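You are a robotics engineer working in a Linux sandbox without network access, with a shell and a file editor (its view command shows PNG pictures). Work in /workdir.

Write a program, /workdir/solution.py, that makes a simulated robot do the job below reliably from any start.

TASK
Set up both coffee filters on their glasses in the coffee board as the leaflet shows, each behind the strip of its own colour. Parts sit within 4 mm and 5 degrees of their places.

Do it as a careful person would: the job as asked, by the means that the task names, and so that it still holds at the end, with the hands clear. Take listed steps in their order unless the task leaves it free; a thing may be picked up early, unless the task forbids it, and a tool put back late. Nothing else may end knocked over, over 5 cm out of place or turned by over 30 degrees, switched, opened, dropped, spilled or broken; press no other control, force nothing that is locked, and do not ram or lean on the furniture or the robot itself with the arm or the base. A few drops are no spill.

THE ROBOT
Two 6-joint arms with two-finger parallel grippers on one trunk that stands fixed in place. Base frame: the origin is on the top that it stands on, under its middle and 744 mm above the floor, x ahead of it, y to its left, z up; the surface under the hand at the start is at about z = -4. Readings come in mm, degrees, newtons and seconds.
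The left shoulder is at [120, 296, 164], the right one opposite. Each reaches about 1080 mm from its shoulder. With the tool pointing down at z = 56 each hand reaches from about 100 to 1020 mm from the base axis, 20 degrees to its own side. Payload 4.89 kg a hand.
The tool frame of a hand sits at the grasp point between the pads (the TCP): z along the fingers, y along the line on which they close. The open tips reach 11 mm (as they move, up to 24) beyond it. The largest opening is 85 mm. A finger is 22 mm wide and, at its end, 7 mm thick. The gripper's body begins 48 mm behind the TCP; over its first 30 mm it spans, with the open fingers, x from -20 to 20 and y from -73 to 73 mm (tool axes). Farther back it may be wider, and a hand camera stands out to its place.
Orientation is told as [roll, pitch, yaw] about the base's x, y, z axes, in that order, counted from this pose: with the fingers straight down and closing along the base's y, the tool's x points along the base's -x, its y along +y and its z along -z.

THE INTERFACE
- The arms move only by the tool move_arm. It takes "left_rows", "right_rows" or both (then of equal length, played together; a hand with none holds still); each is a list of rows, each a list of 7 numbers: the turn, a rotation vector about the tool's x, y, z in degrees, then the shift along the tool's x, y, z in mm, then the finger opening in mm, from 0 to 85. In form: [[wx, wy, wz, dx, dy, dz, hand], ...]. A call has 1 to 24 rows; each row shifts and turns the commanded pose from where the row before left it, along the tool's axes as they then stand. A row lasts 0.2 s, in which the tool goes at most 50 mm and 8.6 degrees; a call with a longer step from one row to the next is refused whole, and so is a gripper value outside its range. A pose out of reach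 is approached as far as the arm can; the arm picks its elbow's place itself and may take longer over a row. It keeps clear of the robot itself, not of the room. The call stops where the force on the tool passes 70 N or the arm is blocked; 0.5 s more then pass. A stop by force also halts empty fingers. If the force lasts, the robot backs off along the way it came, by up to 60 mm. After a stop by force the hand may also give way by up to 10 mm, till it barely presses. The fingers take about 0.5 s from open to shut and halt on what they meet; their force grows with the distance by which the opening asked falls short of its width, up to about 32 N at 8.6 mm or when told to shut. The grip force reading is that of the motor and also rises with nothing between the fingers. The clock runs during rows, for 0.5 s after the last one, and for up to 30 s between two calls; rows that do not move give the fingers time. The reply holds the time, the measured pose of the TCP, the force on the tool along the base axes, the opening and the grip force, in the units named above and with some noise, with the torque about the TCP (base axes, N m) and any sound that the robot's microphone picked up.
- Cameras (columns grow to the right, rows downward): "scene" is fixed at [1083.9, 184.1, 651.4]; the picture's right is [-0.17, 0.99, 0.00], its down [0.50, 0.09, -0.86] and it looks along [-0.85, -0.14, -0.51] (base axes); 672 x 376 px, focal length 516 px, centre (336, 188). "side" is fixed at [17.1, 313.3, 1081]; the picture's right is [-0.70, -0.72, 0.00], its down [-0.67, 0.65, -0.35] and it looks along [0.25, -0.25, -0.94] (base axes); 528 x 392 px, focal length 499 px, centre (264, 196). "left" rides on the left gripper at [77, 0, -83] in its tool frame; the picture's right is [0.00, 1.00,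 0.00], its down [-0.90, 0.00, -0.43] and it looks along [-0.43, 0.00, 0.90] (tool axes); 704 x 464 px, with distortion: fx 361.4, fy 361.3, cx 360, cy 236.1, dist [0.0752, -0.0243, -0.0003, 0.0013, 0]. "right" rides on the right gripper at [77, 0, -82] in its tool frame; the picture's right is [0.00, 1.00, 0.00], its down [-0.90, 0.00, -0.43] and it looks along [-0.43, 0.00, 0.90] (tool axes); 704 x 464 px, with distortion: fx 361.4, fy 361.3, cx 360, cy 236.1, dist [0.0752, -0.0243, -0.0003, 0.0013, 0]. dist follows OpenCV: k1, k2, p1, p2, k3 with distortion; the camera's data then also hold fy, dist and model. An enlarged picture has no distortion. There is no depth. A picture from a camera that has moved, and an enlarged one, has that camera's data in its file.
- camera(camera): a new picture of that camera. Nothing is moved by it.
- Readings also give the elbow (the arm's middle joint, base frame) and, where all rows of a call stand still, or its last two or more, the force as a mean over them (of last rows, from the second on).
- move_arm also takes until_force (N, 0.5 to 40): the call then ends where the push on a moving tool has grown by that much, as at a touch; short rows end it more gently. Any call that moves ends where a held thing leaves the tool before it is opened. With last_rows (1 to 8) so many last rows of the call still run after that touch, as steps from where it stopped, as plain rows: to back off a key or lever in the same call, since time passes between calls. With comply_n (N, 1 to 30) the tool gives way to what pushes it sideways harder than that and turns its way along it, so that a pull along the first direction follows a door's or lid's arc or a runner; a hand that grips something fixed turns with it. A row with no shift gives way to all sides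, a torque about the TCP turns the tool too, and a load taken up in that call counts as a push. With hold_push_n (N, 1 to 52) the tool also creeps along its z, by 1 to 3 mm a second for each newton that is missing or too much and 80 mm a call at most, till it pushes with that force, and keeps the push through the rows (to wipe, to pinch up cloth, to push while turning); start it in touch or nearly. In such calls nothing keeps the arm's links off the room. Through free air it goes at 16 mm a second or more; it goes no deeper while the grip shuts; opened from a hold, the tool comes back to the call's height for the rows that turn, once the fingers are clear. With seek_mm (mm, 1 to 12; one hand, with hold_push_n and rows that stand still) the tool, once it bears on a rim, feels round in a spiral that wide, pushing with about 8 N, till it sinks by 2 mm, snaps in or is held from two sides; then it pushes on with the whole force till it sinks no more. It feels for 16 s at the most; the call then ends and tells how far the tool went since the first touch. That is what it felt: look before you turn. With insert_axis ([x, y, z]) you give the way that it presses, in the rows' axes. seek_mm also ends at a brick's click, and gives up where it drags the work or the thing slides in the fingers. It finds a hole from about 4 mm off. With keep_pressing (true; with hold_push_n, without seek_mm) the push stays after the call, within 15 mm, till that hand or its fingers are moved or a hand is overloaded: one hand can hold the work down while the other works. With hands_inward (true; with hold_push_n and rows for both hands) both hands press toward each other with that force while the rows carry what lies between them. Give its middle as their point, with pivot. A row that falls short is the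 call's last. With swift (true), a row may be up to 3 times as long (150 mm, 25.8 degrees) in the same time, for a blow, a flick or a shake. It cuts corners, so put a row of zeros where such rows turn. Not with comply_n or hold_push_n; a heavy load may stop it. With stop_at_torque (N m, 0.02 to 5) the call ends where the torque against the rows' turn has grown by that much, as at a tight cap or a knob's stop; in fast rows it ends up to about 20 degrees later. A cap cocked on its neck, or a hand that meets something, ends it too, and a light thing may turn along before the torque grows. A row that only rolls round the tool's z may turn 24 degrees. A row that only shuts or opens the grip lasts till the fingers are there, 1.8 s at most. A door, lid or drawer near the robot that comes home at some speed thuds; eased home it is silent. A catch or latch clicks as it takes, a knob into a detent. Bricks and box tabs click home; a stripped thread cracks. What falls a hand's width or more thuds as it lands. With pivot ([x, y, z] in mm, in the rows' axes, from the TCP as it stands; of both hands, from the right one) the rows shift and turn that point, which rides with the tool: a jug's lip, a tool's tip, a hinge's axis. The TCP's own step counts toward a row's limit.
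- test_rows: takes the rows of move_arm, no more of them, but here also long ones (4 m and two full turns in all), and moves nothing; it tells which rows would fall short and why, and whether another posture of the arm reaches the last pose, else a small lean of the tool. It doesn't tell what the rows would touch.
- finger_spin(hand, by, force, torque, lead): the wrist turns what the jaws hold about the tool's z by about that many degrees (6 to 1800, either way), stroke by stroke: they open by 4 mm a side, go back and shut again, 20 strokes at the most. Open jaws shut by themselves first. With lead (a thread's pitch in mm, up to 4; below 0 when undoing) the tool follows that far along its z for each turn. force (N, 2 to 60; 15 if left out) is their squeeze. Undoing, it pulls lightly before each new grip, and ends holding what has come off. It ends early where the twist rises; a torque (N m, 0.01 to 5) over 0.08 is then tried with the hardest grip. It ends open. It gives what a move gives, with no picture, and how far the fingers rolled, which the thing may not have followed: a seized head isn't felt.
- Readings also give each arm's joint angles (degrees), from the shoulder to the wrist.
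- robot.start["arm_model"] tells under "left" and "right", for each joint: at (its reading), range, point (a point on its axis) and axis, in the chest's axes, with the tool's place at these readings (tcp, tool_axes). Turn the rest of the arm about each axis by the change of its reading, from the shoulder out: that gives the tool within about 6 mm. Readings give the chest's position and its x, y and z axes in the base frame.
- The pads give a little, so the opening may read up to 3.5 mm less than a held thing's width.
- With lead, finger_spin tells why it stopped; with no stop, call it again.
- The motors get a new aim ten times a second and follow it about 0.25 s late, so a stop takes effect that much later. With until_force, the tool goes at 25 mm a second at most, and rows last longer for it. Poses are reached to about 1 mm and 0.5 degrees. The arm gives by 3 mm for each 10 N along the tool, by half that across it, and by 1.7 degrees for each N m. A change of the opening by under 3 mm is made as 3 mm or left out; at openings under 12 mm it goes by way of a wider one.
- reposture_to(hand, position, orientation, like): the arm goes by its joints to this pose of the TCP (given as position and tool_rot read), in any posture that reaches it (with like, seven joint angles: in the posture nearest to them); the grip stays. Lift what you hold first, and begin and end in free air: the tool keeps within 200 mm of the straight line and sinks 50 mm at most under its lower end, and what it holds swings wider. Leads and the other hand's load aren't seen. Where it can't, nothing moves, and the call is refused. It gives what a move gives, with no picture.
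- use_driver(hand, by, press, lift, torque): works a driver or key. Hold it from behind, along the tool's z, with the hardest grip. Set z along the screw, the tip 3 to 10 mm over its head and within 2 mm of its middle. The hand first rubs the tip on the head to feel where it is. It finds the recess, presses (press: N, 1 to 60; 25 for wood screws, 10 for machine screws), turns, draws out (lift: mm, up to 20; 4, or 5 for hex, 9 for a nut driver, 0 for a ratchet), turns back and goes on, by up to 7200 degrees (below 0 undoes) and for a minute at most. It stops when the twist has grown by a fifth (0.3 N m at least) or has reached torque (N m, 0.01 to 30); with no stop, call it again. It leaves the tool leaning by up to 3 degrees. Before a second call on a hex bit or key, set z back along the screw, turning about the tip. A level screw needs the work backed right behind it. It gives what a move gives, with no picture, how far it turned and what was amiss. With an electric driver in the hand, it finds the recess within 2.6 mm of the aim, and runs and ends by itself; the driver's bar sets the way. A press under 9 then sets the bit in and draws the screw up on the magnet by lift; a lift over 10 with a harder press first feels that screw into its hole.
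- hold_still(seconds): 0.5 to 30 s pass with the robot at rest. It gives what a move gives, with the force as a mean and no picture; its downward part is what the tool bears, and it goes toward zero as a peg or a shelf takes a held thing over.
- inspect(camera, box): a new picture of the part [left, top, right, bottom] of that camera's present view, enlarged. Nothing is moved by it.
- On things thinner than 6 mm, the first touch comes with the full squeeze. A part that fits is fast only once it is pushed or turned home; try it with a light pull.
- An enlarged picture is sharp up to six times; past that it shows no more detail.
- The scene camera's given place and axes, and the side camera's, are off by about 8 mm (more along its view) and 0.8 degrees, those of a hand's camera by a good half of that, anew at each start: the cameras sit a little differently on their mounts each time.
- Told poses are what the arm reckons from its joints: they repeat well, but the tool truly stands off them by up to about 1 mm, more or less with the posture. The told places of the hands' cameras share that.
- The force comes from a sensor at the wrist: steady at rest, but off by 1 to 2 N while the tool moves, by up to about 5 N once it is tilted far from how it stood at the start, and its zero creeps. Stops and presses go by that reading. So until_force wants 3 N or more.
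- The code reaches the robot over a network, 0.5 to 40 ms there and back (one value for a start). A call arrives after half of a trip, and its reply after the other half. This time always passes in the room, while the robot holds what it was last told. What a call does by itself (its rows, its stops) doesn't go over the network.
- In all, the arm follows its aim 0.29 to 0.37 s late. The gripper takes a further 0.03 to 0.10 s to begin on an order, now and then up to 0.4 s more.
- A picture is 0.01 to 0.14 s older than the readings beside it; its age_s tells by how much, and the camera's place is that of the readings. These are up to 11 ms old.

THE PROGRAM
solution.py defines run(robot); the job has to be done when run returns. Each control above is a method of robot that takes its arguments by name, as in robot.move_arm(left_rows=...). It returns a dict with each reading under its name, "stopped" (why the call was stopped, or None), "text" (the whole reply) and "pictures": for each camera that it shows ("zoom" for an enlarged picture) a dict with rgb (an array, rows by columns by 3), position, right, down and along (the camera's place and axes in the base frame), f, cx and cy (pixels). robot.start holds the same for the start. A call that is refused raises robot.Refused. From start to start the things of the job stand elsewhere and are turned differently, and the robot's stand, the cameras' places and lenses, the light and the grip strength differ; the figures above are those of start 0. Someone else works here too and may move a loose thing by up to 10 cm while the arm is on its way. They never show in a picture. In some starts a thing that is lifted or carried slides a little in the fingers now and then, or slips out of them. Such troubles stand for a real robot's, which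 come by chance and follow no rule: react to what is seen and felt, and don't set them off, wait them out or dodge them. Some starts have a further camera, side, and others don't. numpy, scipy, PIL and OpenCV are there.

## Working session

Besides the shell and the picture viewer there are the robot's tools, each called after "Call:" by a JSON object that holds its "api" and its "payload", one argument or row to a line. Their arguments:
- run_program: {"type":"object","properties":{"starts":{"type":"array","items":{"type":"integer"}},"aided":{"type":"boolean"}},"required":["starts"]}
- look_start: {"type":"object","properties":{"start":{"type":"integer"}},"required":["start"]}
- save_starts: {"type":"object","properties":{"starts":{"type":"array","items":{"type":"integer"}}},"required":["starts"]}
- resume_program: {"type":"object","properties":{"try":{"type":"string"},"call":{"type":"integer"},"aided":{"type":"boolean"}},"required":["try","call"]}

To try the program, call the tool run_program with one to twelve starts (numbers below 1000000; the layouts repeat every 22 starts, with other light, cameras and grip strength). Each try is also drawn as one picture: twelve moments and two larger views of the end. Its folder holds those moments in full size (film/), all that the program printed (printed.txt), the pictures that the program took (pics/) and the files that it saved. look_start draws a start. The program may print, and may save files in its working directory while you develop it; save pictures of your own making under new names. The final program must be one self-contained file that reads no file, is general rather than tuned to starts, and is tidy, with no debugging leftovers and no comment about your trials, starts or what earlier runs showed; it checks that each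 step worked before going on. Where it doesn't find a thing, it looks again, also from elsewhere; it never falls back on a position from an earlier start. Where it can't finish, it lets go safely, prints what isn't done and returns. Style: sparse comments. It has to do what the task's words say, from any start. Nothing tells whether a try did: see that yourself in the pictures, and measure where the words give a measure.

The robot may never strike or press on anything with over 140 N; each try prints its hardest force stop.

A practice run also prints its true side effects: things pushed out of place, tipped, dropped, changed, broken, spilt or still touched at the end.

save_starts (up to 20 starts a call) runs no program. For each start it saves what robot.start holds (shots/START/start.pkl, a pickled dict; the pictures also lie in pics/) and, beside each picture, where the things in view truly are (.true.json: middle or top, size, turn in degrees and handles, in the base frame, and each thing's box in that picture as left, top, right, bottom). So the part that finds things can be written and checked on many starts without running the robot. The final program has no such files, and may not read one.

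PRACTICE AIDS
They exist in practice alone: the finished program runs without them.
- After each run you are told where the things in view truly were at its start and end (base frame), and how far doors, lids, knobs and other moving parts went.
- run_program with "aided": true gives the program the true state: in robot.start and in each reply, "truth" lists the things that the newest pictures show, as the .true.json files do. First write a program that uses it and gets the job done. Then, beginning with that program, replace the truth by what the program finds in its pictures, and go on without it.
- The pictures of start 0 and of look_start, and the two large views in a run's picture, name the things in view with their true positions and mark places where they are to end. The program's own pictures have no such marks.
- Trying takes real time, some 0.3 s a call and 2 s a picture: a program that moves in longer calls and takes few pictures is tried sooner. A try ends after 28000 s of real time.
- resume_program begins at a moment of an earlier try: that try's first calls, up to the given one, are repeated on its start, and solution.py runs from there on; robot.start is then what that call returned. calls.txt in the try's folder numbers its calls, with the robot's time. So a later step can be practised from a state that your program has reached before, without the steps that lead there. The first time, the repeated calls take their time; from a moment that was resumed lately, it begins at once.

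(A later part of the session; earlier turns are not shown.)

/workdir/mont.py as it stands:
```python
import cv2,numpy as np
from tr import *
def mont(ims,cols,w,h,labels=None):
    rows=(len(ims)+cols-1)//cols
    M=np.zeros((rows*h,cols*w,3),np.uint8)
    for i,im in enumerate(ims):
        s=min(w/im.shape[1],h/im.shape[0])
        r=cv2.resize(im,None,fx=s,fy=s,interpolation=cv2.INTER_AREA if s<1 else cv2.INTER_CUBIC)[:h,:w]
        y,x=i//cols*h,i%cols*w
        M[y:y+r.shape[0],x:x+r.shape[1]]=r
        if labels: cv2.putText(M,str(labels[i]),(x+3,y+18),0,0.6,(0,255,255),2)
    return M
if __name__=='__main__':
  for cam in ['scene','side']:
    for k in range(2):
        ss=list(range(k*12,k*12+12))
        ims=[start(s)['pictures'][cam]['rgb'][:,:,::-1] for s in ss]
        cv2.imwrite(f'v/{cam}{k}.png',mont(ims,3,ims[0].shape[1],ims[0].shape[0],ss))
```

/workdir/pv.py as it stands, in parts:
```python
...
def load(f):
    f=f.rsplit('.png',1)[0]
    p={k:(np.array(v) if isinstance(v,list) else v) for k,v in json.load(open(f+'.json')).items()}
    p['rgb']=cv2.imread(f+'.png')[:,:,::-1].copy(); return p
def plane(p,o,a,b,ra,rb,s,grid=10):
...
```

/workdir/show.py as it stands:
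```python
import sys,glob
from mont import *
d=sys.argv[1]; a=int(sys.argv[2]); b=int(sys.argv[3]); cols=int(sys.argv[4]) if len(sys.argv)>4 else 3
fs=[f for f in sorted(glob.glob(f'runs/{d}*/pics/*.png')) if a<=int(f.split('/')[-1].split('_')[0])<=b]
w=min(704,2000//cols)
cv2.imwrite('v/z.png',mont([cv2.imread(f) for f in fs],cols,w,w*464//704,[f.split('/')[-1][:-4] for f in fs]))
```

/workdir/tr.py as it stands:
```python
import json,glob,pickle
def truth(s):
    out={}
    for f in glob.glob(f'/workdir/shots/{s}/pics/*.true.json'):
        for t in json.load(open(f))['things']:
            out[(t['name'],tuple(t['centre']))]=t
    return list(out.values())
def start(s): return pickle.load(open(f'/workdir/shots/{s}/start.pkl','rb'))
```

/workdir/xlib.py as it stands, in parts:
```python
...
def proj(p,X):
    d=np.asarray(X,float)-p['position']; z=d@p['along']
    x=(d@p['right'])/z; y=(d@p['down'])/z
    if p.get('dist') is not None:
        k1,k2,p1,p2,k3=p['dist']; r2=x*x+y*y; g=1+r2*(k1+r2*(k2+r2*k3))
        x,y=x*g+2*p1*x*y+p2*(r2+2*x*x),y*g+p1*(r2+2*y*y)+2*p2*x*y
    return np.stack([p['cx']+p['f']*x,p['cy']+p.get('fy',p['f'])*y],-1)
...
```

View /workdir/v/lay.png

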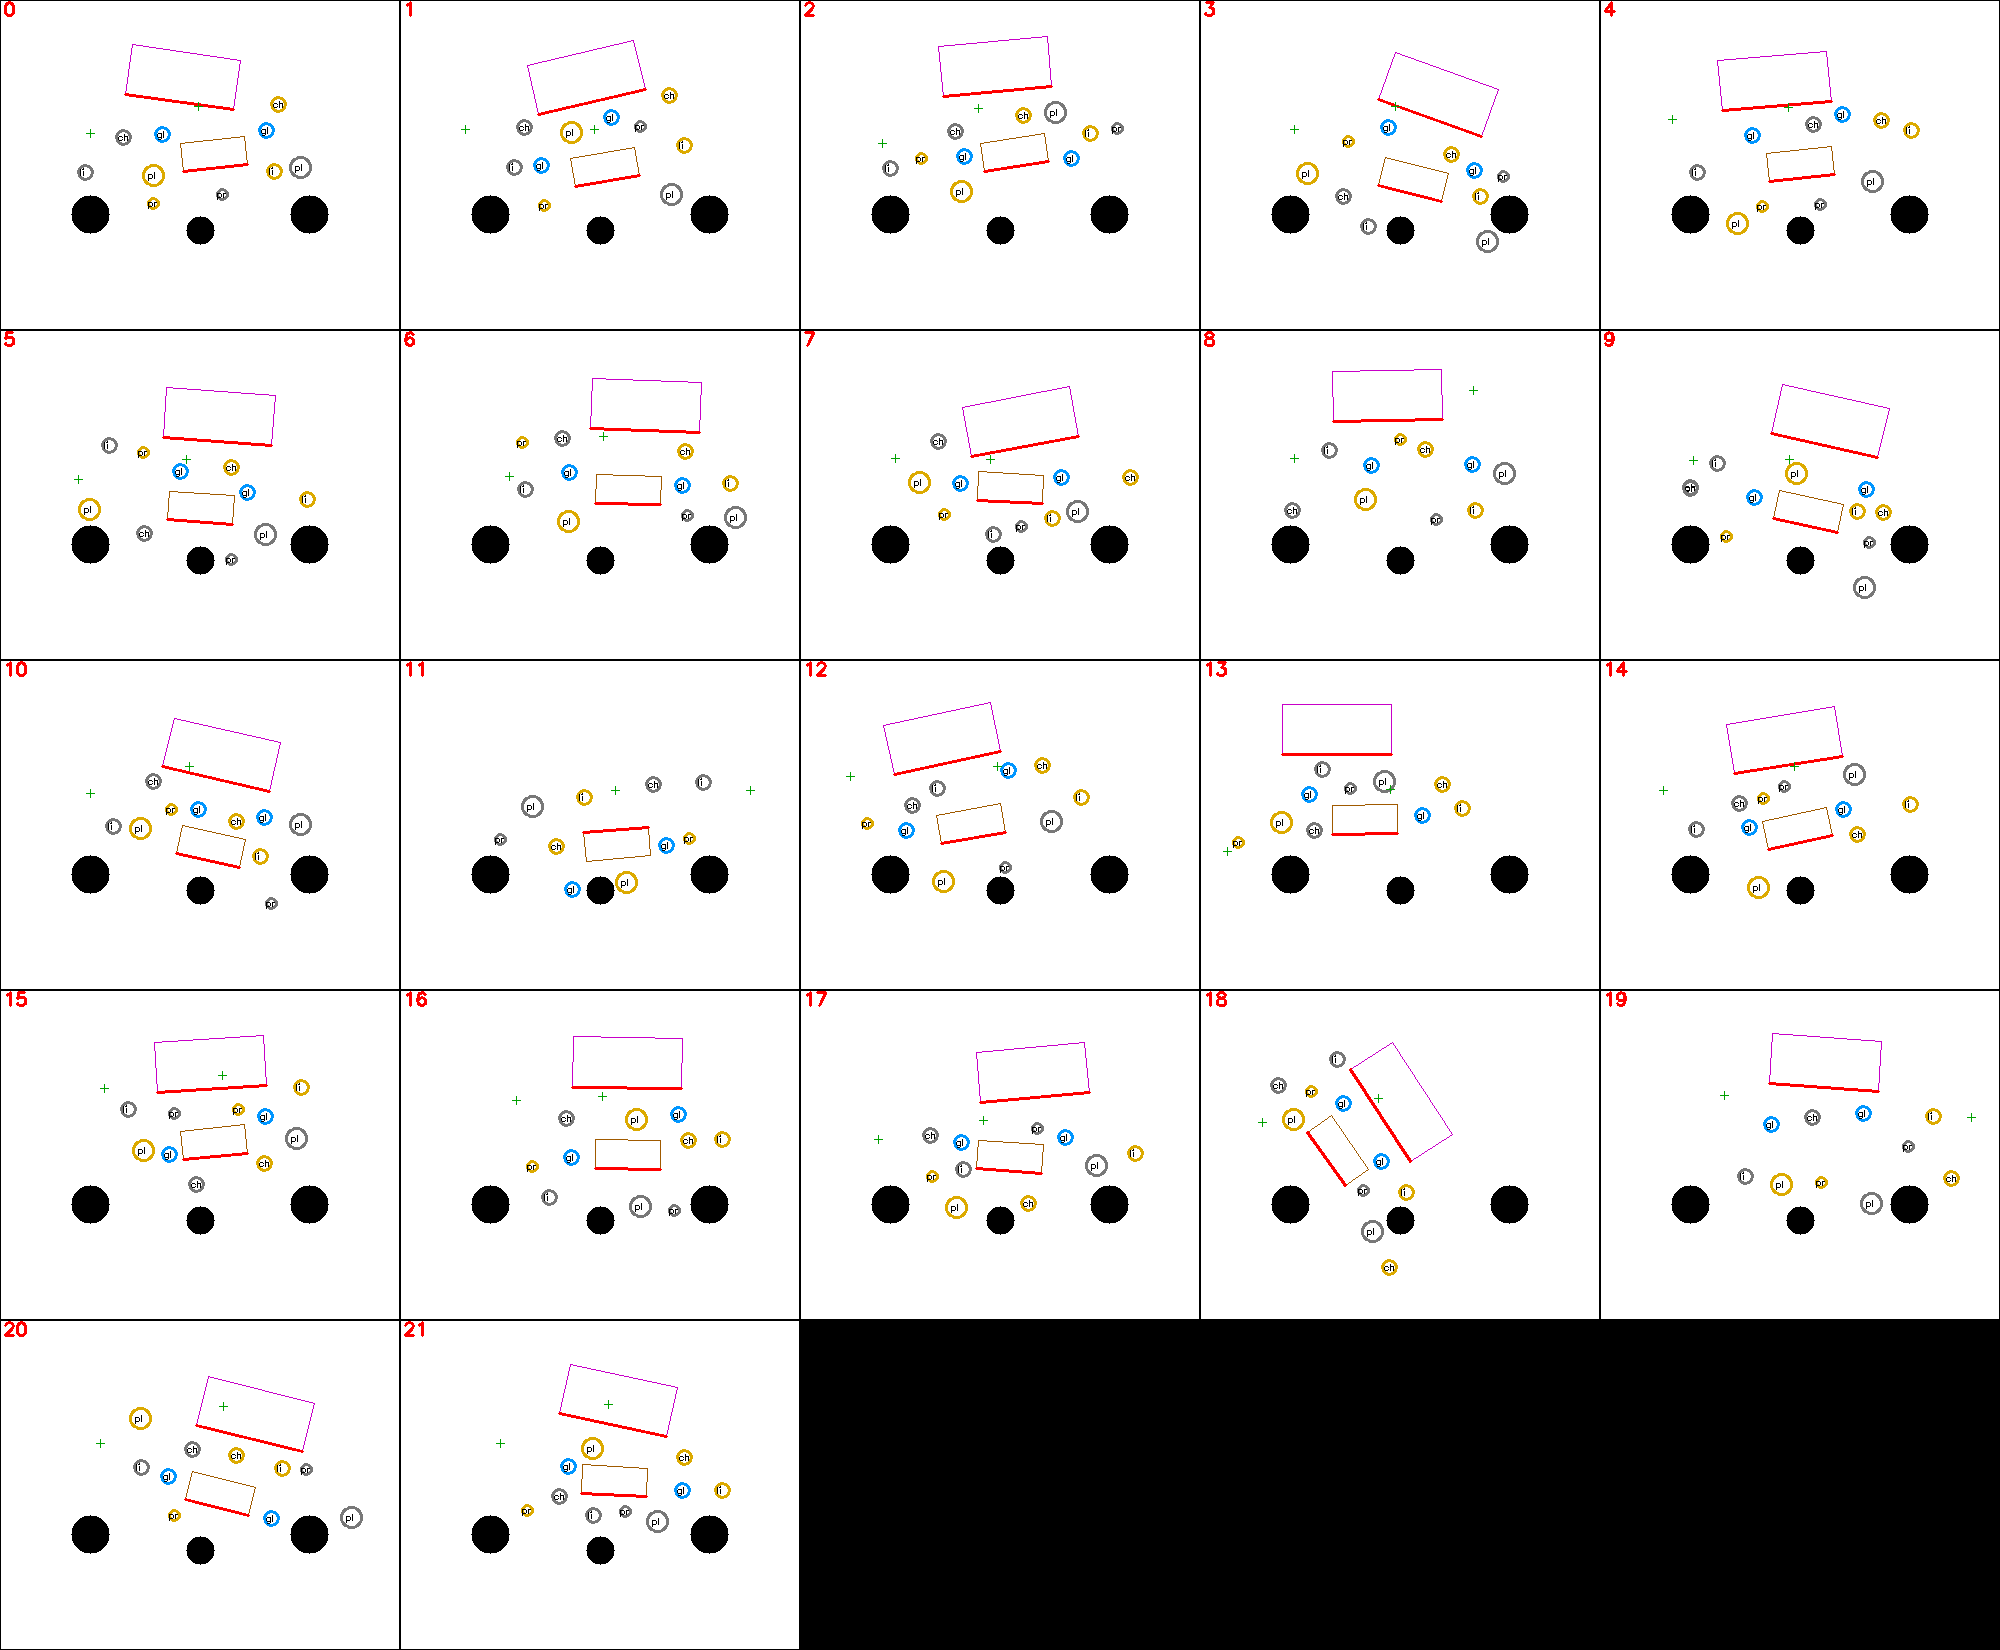

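View /workdir/v/side0.png

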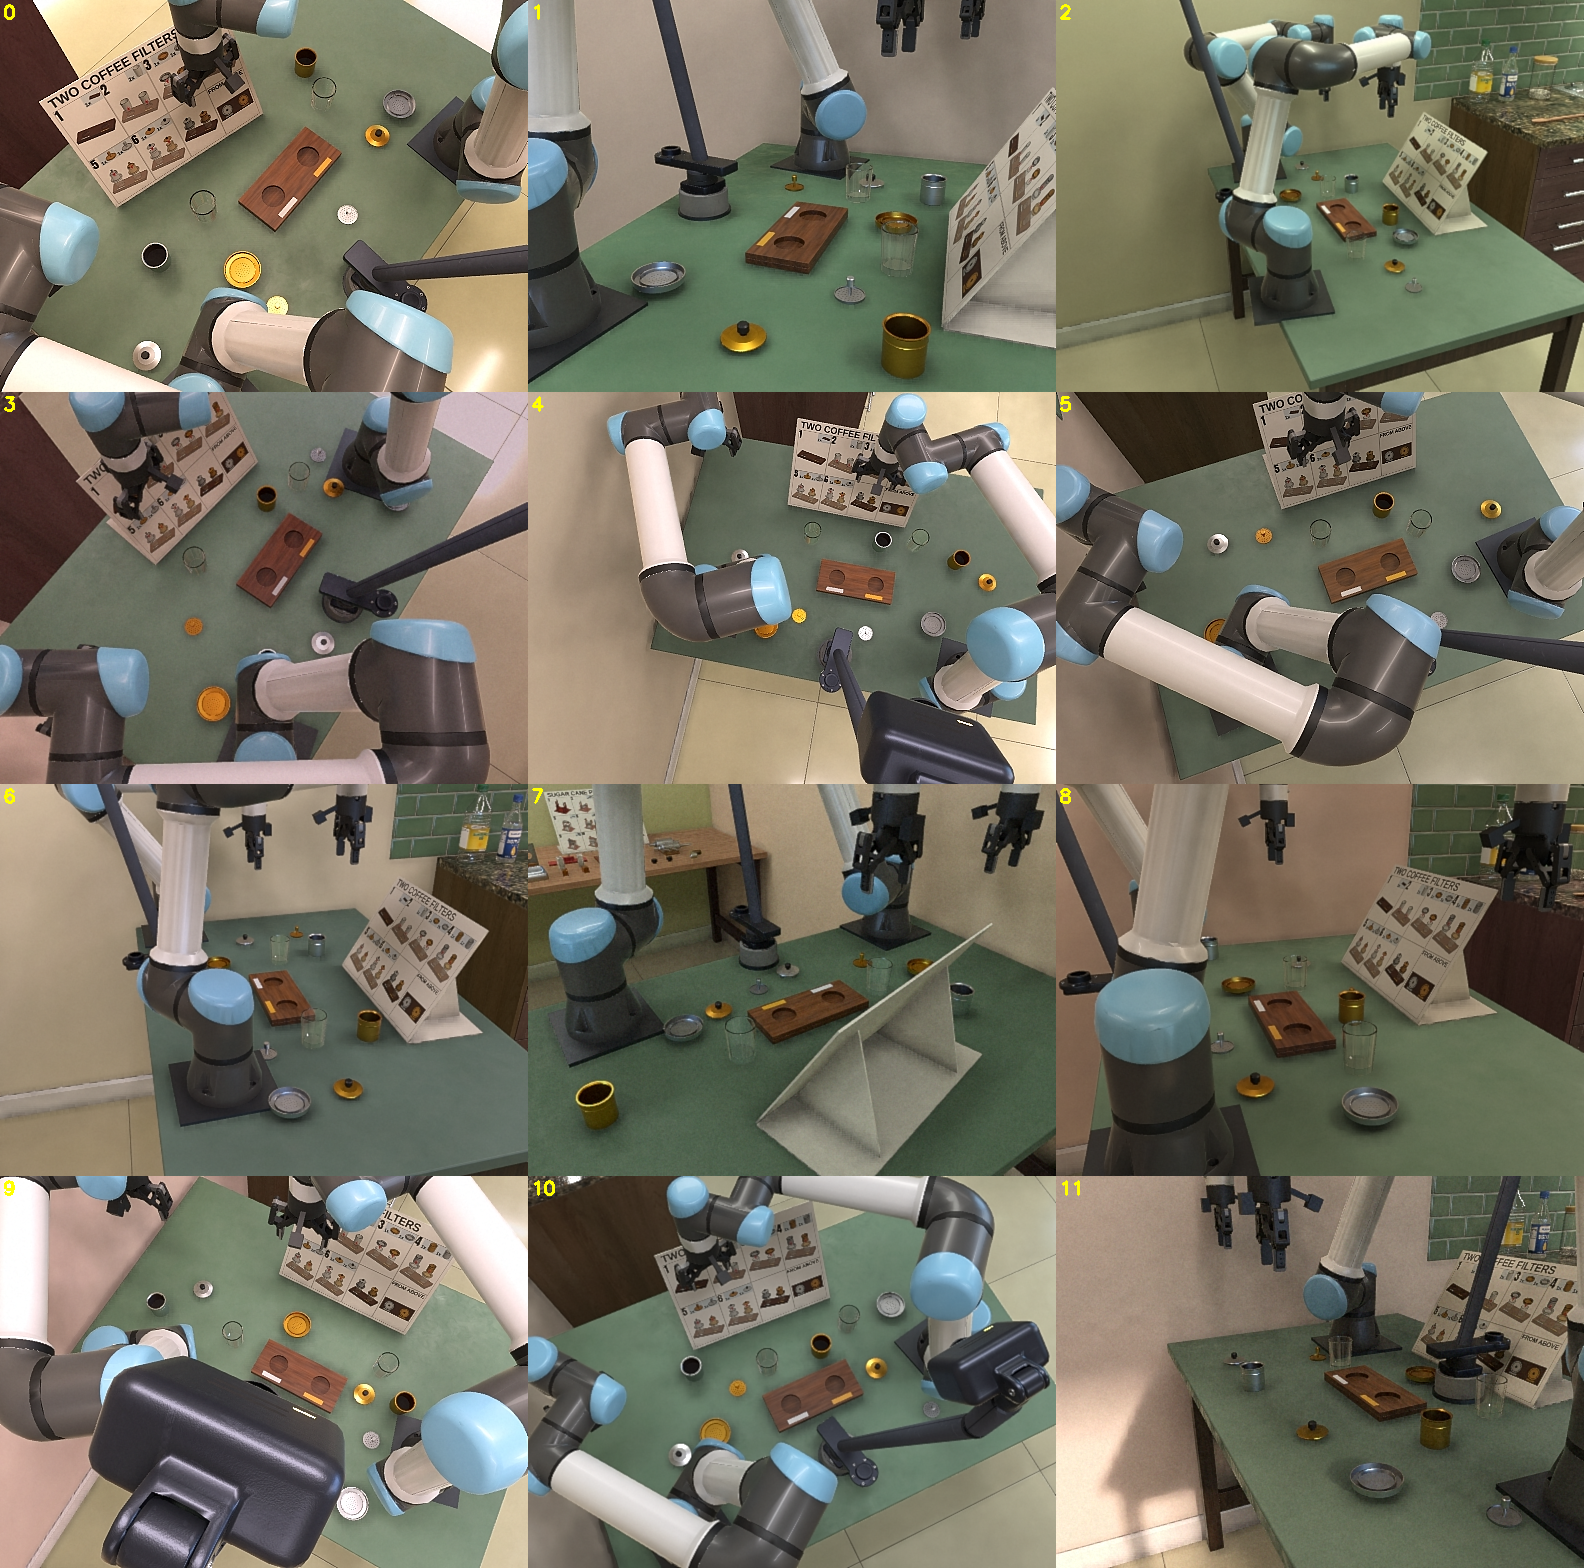

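View /workdir/v/scene0.png

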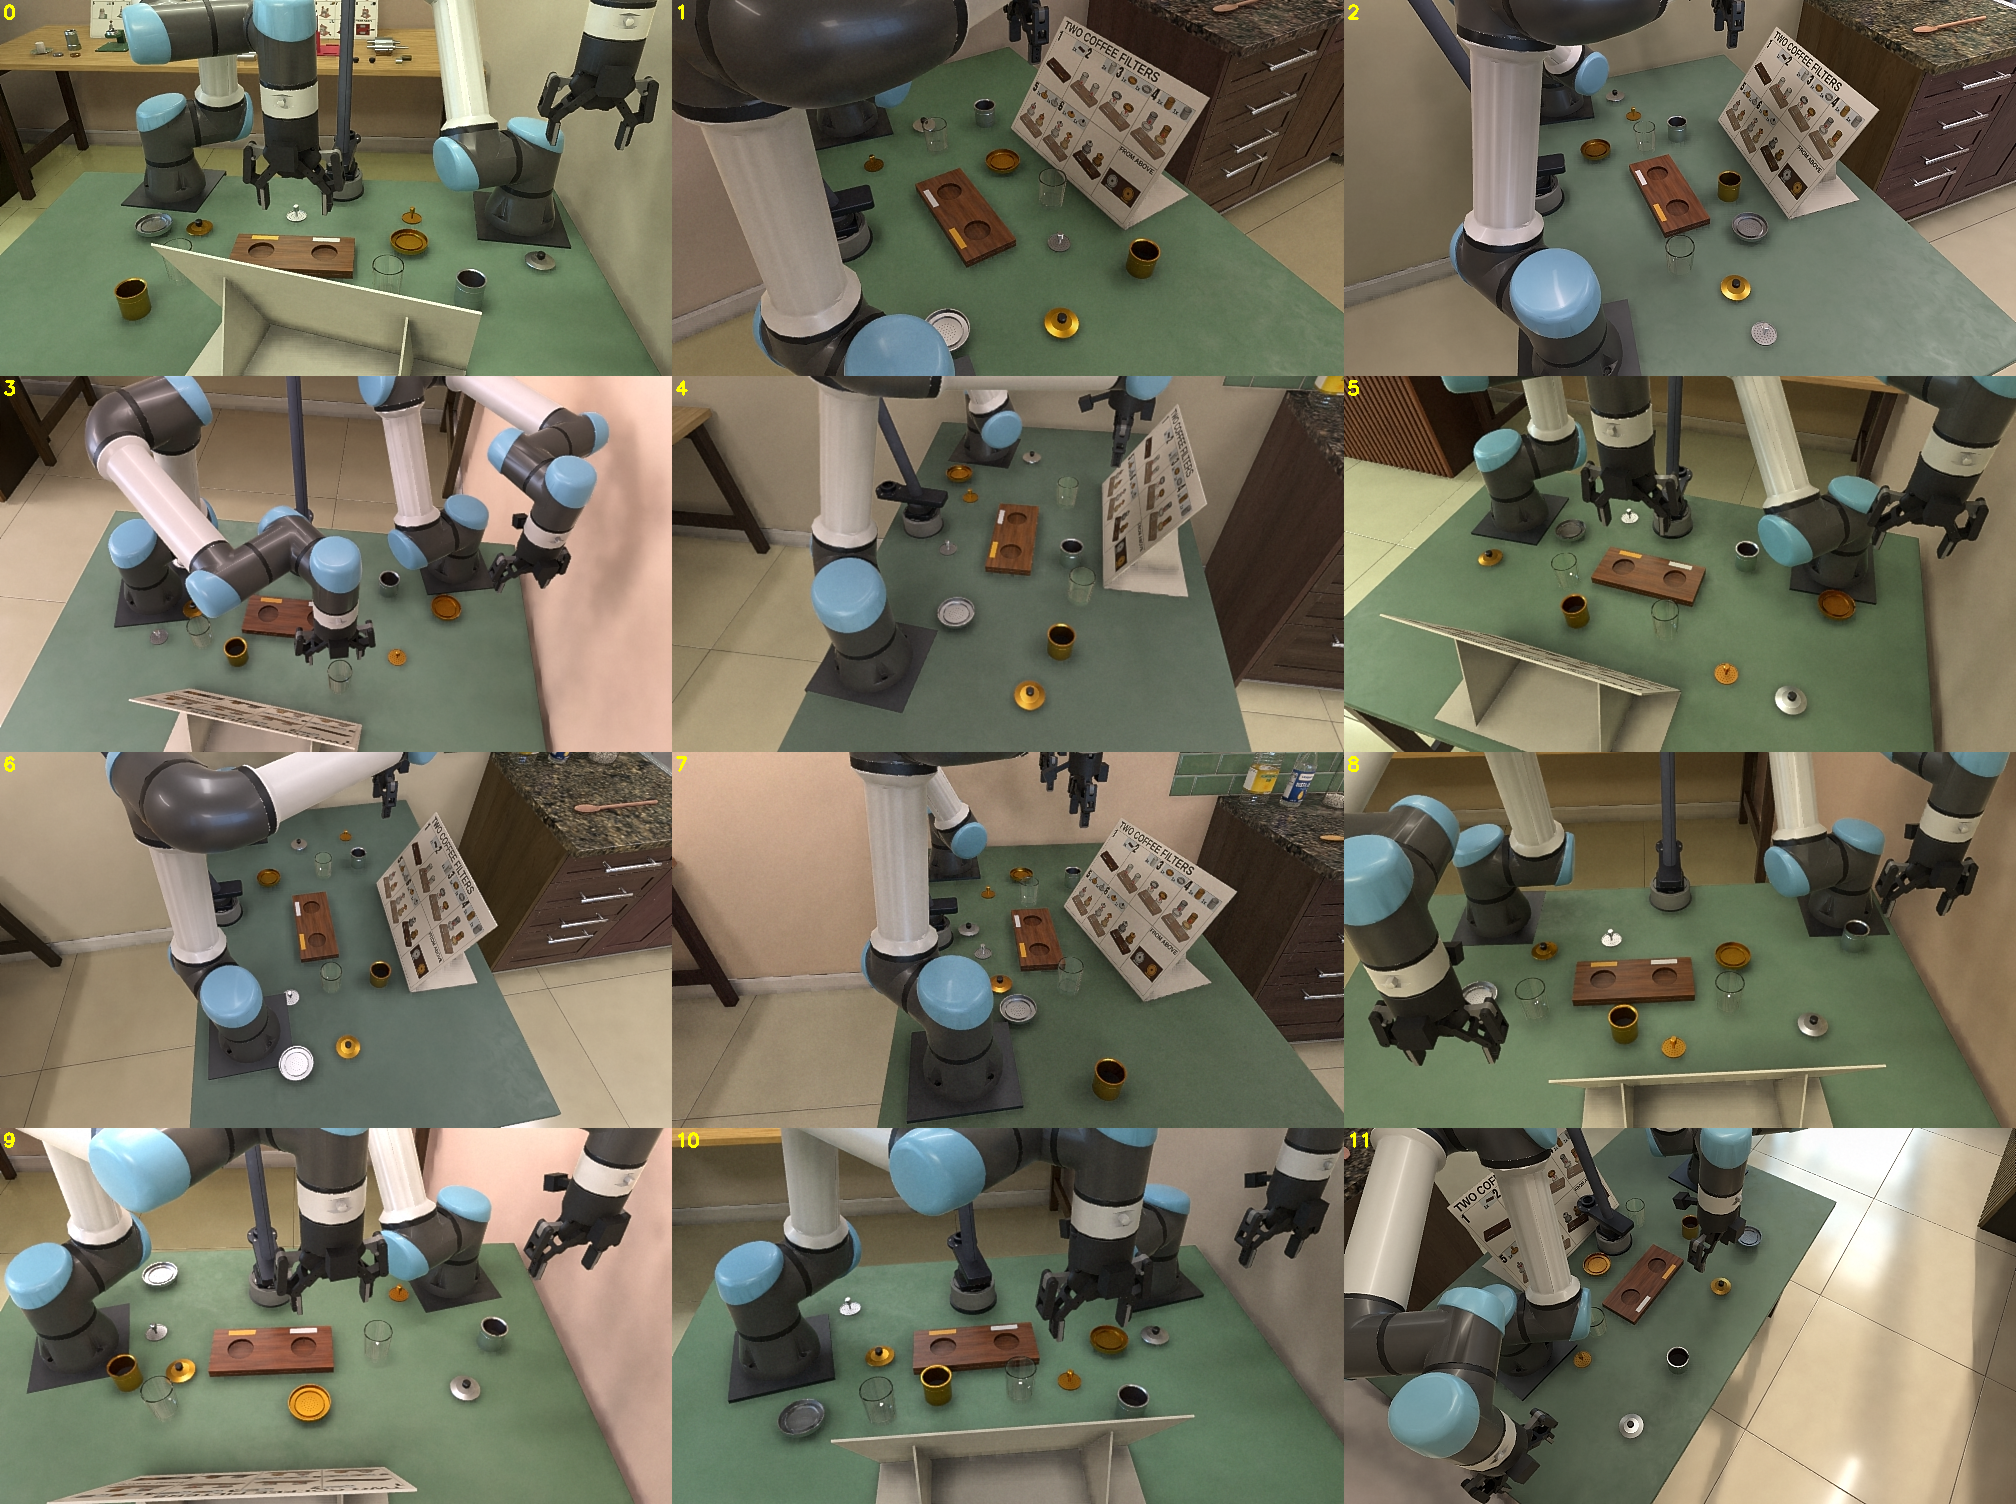

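```bash
cd /workdir; ls runs/007_start0/pics/*.png | xargs -n1 basename | tr '\n' ' '; echo; cat runs/007_start0/pics/$(ls runs/007_start0/pics | grep zoom.json | head -1); echo; python3 -c "
from tr import *
s=start(0); p=s['pictures']['left']; print({k:(v if k!='rgb' else v.shape) for k,v in p.items()})
for t in truth(0):
    if 'lea' in t['name'] or 'board' in t['name']: print(t)
"; python3 show.py 007 1 40 4
```

```text
000_left.png 000_right.png 000_scene.png 000_side.png 003_right.png 004_zoom.png 006_right.png 009_right.png 011_right.png 013_right.png 016_right.png 021_right.png 022_zoom.png 024_right.png 025_zoom.png 028_zoom.png 030_zoom.png 032_zoom.png 034_zoom.png 037_zoom.png 039_zoom.png 041_zoom.png 
{"position": [154.1, -53.4, 383.5], "right": [-0.0008, 1.0, 0.0002], "down": [0.9017, 0.0006, 0.4324], "along": [0.4324, 0.0005, -0.9017], "f": 1027.7, "cx": 356.4, "cy": 330.4, "age_s": 0.026}
{'position': array([293.9, 419.8, 425.4]), 'right': array([-0.0011,  1.    , -0.    ]), 'down': array([0.9028, 0.001 , 0.4299]), 'along': array([ 4.299e-01,  5.000e-04, -9.028e-01]), 'f': 361.4, 'cx': 360.0, 'cy': 236.1, 'fy': 361.3, 'dist': array([ 0.0752, -0.0243, -0.0003,  0.0013,  0.    ]), 'model': 'radial', 'age_s': 0.021, 'rgb': (464, 704, 3)}
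{'name': 'coffee filter leaflet', 'centre': [587.0, 64.0, 128.0], 'size': [420.0, 193.0, 265.0], 'yaw': -98.0, 'tilt': 0, 'foot_top_z': [-4.0, 261.0], 'box': [-11, 216, 253, 479]}
{'name': 'coffee board', 'centre': [292.0, -54.0, 7.0], 'size': [250.0, 110.0, 22.0], 'yaw': -84.0, 'tilt': 0, 'foot_top_z': [-4.0, 18.0], 'box': [-11, 4, 28, 93]}
```

View /workdir/v/z.png

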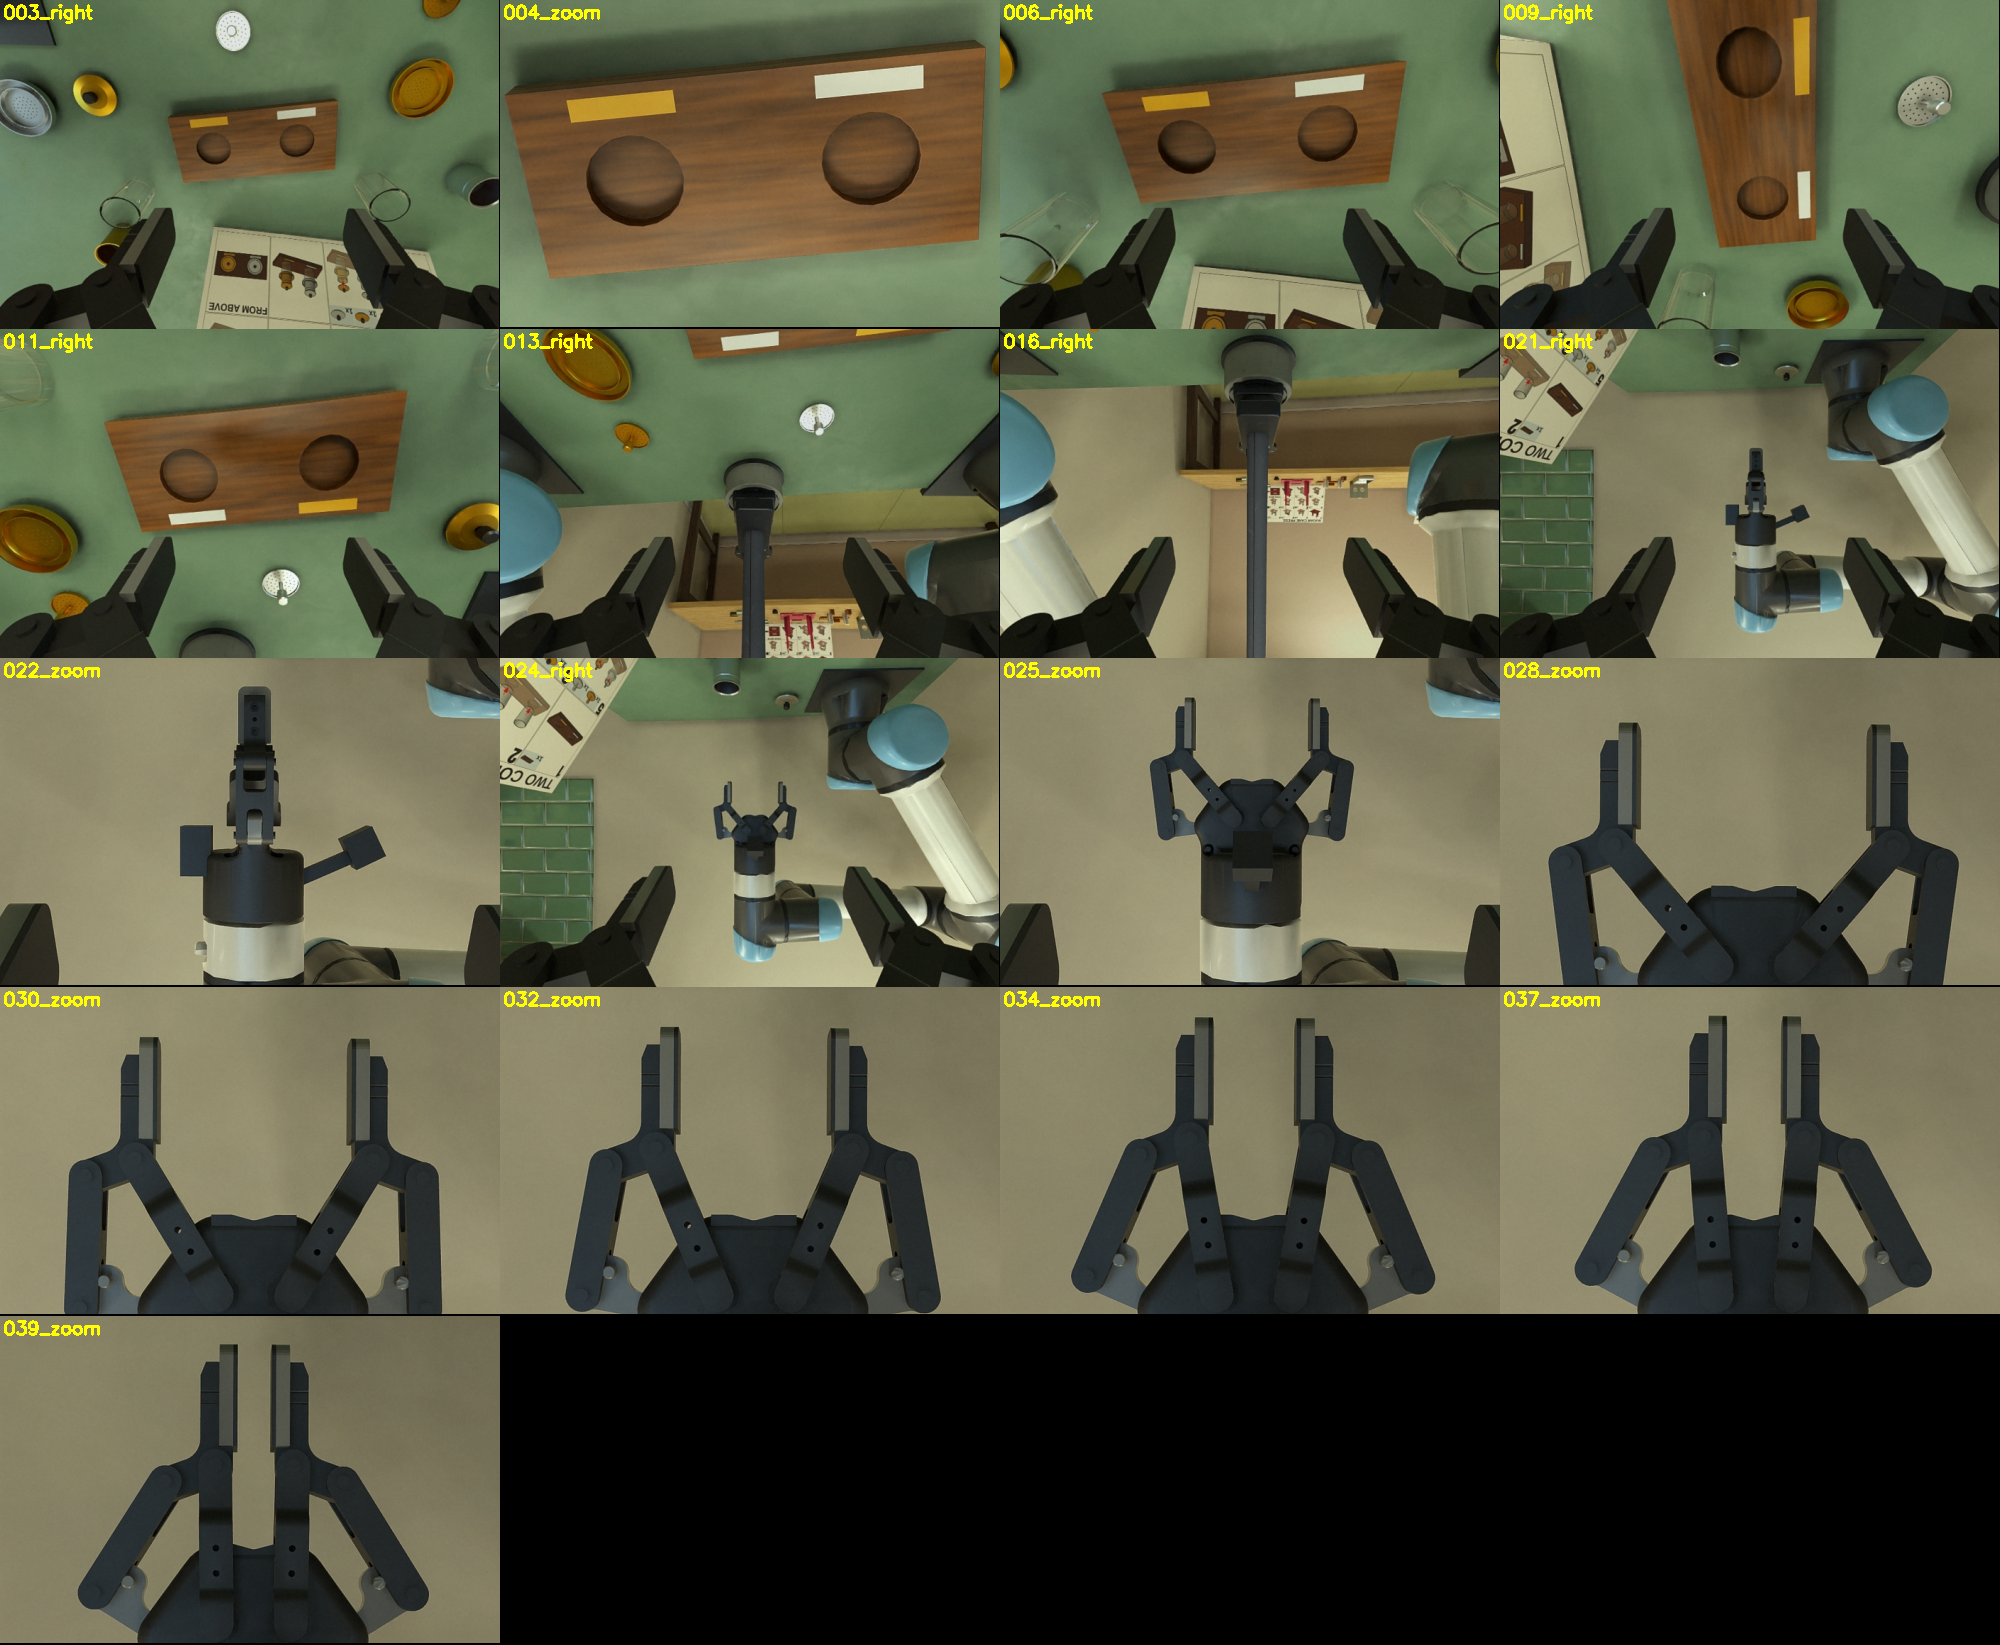

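```bash
cd /workdir; cat > t0.py <<'E'
import glob,cv2,numpy as np
from tr import *
from mont import mont
from xlib import proj
S=sorted(int(d.split('/')[-1]) for d in glob.glob('shots/*'))
import json
L=json.load(open('layouts.json'))
rows=[]
for s in S:
    st=start(s); T=L[str(s%22)]
    for c,p in st['pictures'].items():
        lg=np.log(cv2.GaussianBlur(p['rgb'].astype(np.float32),(0,0),1.0)+6)
        f=np.dstack([lg[...,0]-lg[...,1],lg[...,2]-lg[...,1],lg[...,1]])
        m=(f[...,0]<-.1)&(f[...,1]<0.05)&(f[...,2]>3.6)
        H,ea,eb=np.histogram2d(f[m][:,0],f[m][:,1],50,[[-.9,.1],[-.8,.2]])
        H=cv2.GaussianBlur(H,(0,0),1.5); i,j=np.unravel_index(H.argmax(),H.shape)
        mm=np.hypot(f[...,0]-ea[i]-.01,f[...,1]-eb[j]-.01)<.08
        t=np.median(f[mm],0)
        r=[s,c,t,mm.mean()]
        for th in T:
            a=np.radians(th['yaw']);R=np.array([[np.cos(a),-np.sin(a),0],[np.sin(a),np.cos(a),0],[0,0,1]])
            o=np.array([*th['centre'][:2],th['foot_top_z'][0]])
            def samp(P):
                uv=proj(p,o+np.array(P)@R.T).astype(int); ok=(uv>0).all(1)&(uv[:,0]<f.shape[1])&(uv[:,1]<f.shape[0])
                return np.median(f[uv[ok,1],uv[ok,0]],0)-t if ok.mean()>.7 else np.full(3,np.nan)
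            if 'board' in th['name']: rows.append(('wood',c,samp([[x,y,22] for x in (-105,-20,0,20,105) for y in (-25,0,25,40)])))
            if 'leaf' in th['name']: rows.append(('leaf',c,samp([[x,-96+y*.55,y] for x in range(-190,200,20) for y in range(20,250,20)])))
        rows.append(('table',c,t))
for k in ('table','wood','leaf'):
    for c in ('scene','side','left','right'):
        A=np.array([r[2] for r in rows if r[0]==k and r[1]==c])
        print(k,c,np.isfinite(A[:,0]).sum(),[np.nanpercentile(A[:,i],[0,5,50,95,100]).round(2).tolist() for i in range(3)])
E
python3 t0.py 2>/dev/null; python3 - <<'E'
import sys; sys.path.insert(0,'/workdir')
from pv import *
from tr import *
from mont import mont
ims=[]
for s,c in ((4,'scene'),(6,'side'),(8,'side'),(7,'side')):
    p=start(s)['pictures'][c]; t=[t for t in truth(s) if 'leaf' in t['name']][0]
    a=np.radians(t['yaw']); ex=np.array([np.cos(a),np.sin(a),0]); ey=np.array([-np.sin(a),np.cos(a),0])
    o=np.array([*t['centre'][:2],t['foot_top_z'][0]])+210*ex
    ims.append(plane(p,o,ey,[0,0,1],(-140,140),(-40,300),1.6,40))
cv2.imwrite('/workdir/v/a.png',np.hstack(ims))
E
```

```text
table scene 60 [[-0.36, -0.26, -0.16, -0.09, -0.08], [-0.36, -0.33, -0.2, -0.1, 0.1], [4.46, 4.57, 4.75, 4.95, 5.04]]
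table side 60 [[-0.27, -0.26, -0.16, -0.09, -0.08], [-0.41, -0.36, -0.2, -0.05, 0.04], [4.38, 4.53, 4.73, 5.02, 5.27]]
table left 58 [[-0.28, -0.24, -0.15, -0.07, -0.06], [-0.33, -0.3, -0.2, -0.11, -0.07], [4.22, 4.51, 4.77, 4.98, 5.02]]
table right 59 [[-0.29, -0.27, -0.17, -0.08, -0.05], [-0.4, -0.34, -0.23, -0.08, -0.04], [4.47, 4.53, 4.76, 5.01, 5.14]]
wood scene 59 [[0.15, 0.27, 0.56, 0.66, 0.71], [-0.61, -0.37, -0.1, 0.07, 0.13], [-1.05, -0.73, -0.45, -0.1, 0.0]]
wood side 59 [[-0.09, -0.06, 0.56, 0.66, 0.69], [-0.45, -0.32, -0.13, 0.24, 0.31], [-0.78, -0.57, -0.42, 0.24, 0.42]]
wood left 0 [[nan, nan, nan, nan, nan], [nan, nan, nan, nan, nan], [nan, nan, nan, nan, nan]]
wood right 3 [[0.42, 0.42, 0.46, 0.6, 0.62], [-0.02, -0.02, -0.02, -0.01, -0.01], [-0.63, -0.59, -0.21, -0.07, -0.05]]
leaf scene 57 [[0.08, 0.17, 0.22, 0.3, 0.32], [-0.28, -0.02, 0.06, 0.15, 0.2], [-0.16, -0.1, 0.14, 0.36, 0.54]]
leaf side 57 [[0.17, 0.19, 0.22, 0.3, 0.35], [-0.2, -0.12, 0.06, 0.17, 0.18], [-0.35, 0.01, 0.19, 0.37, 0.44]]
leaf left 0 [[nan, nan, nan, nan, nan], [nan, nan, nan, nan, nan], [nan, nan, nan, nan, nan]]
leaf right 35 [[0.18, 0.18, 0.22, 0.29, 0.31], [-0.02, -0.01, 0.06, 0.17, 0.19], [-0.09, -0.02, 0.15, 0.38, 0.4]]
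```

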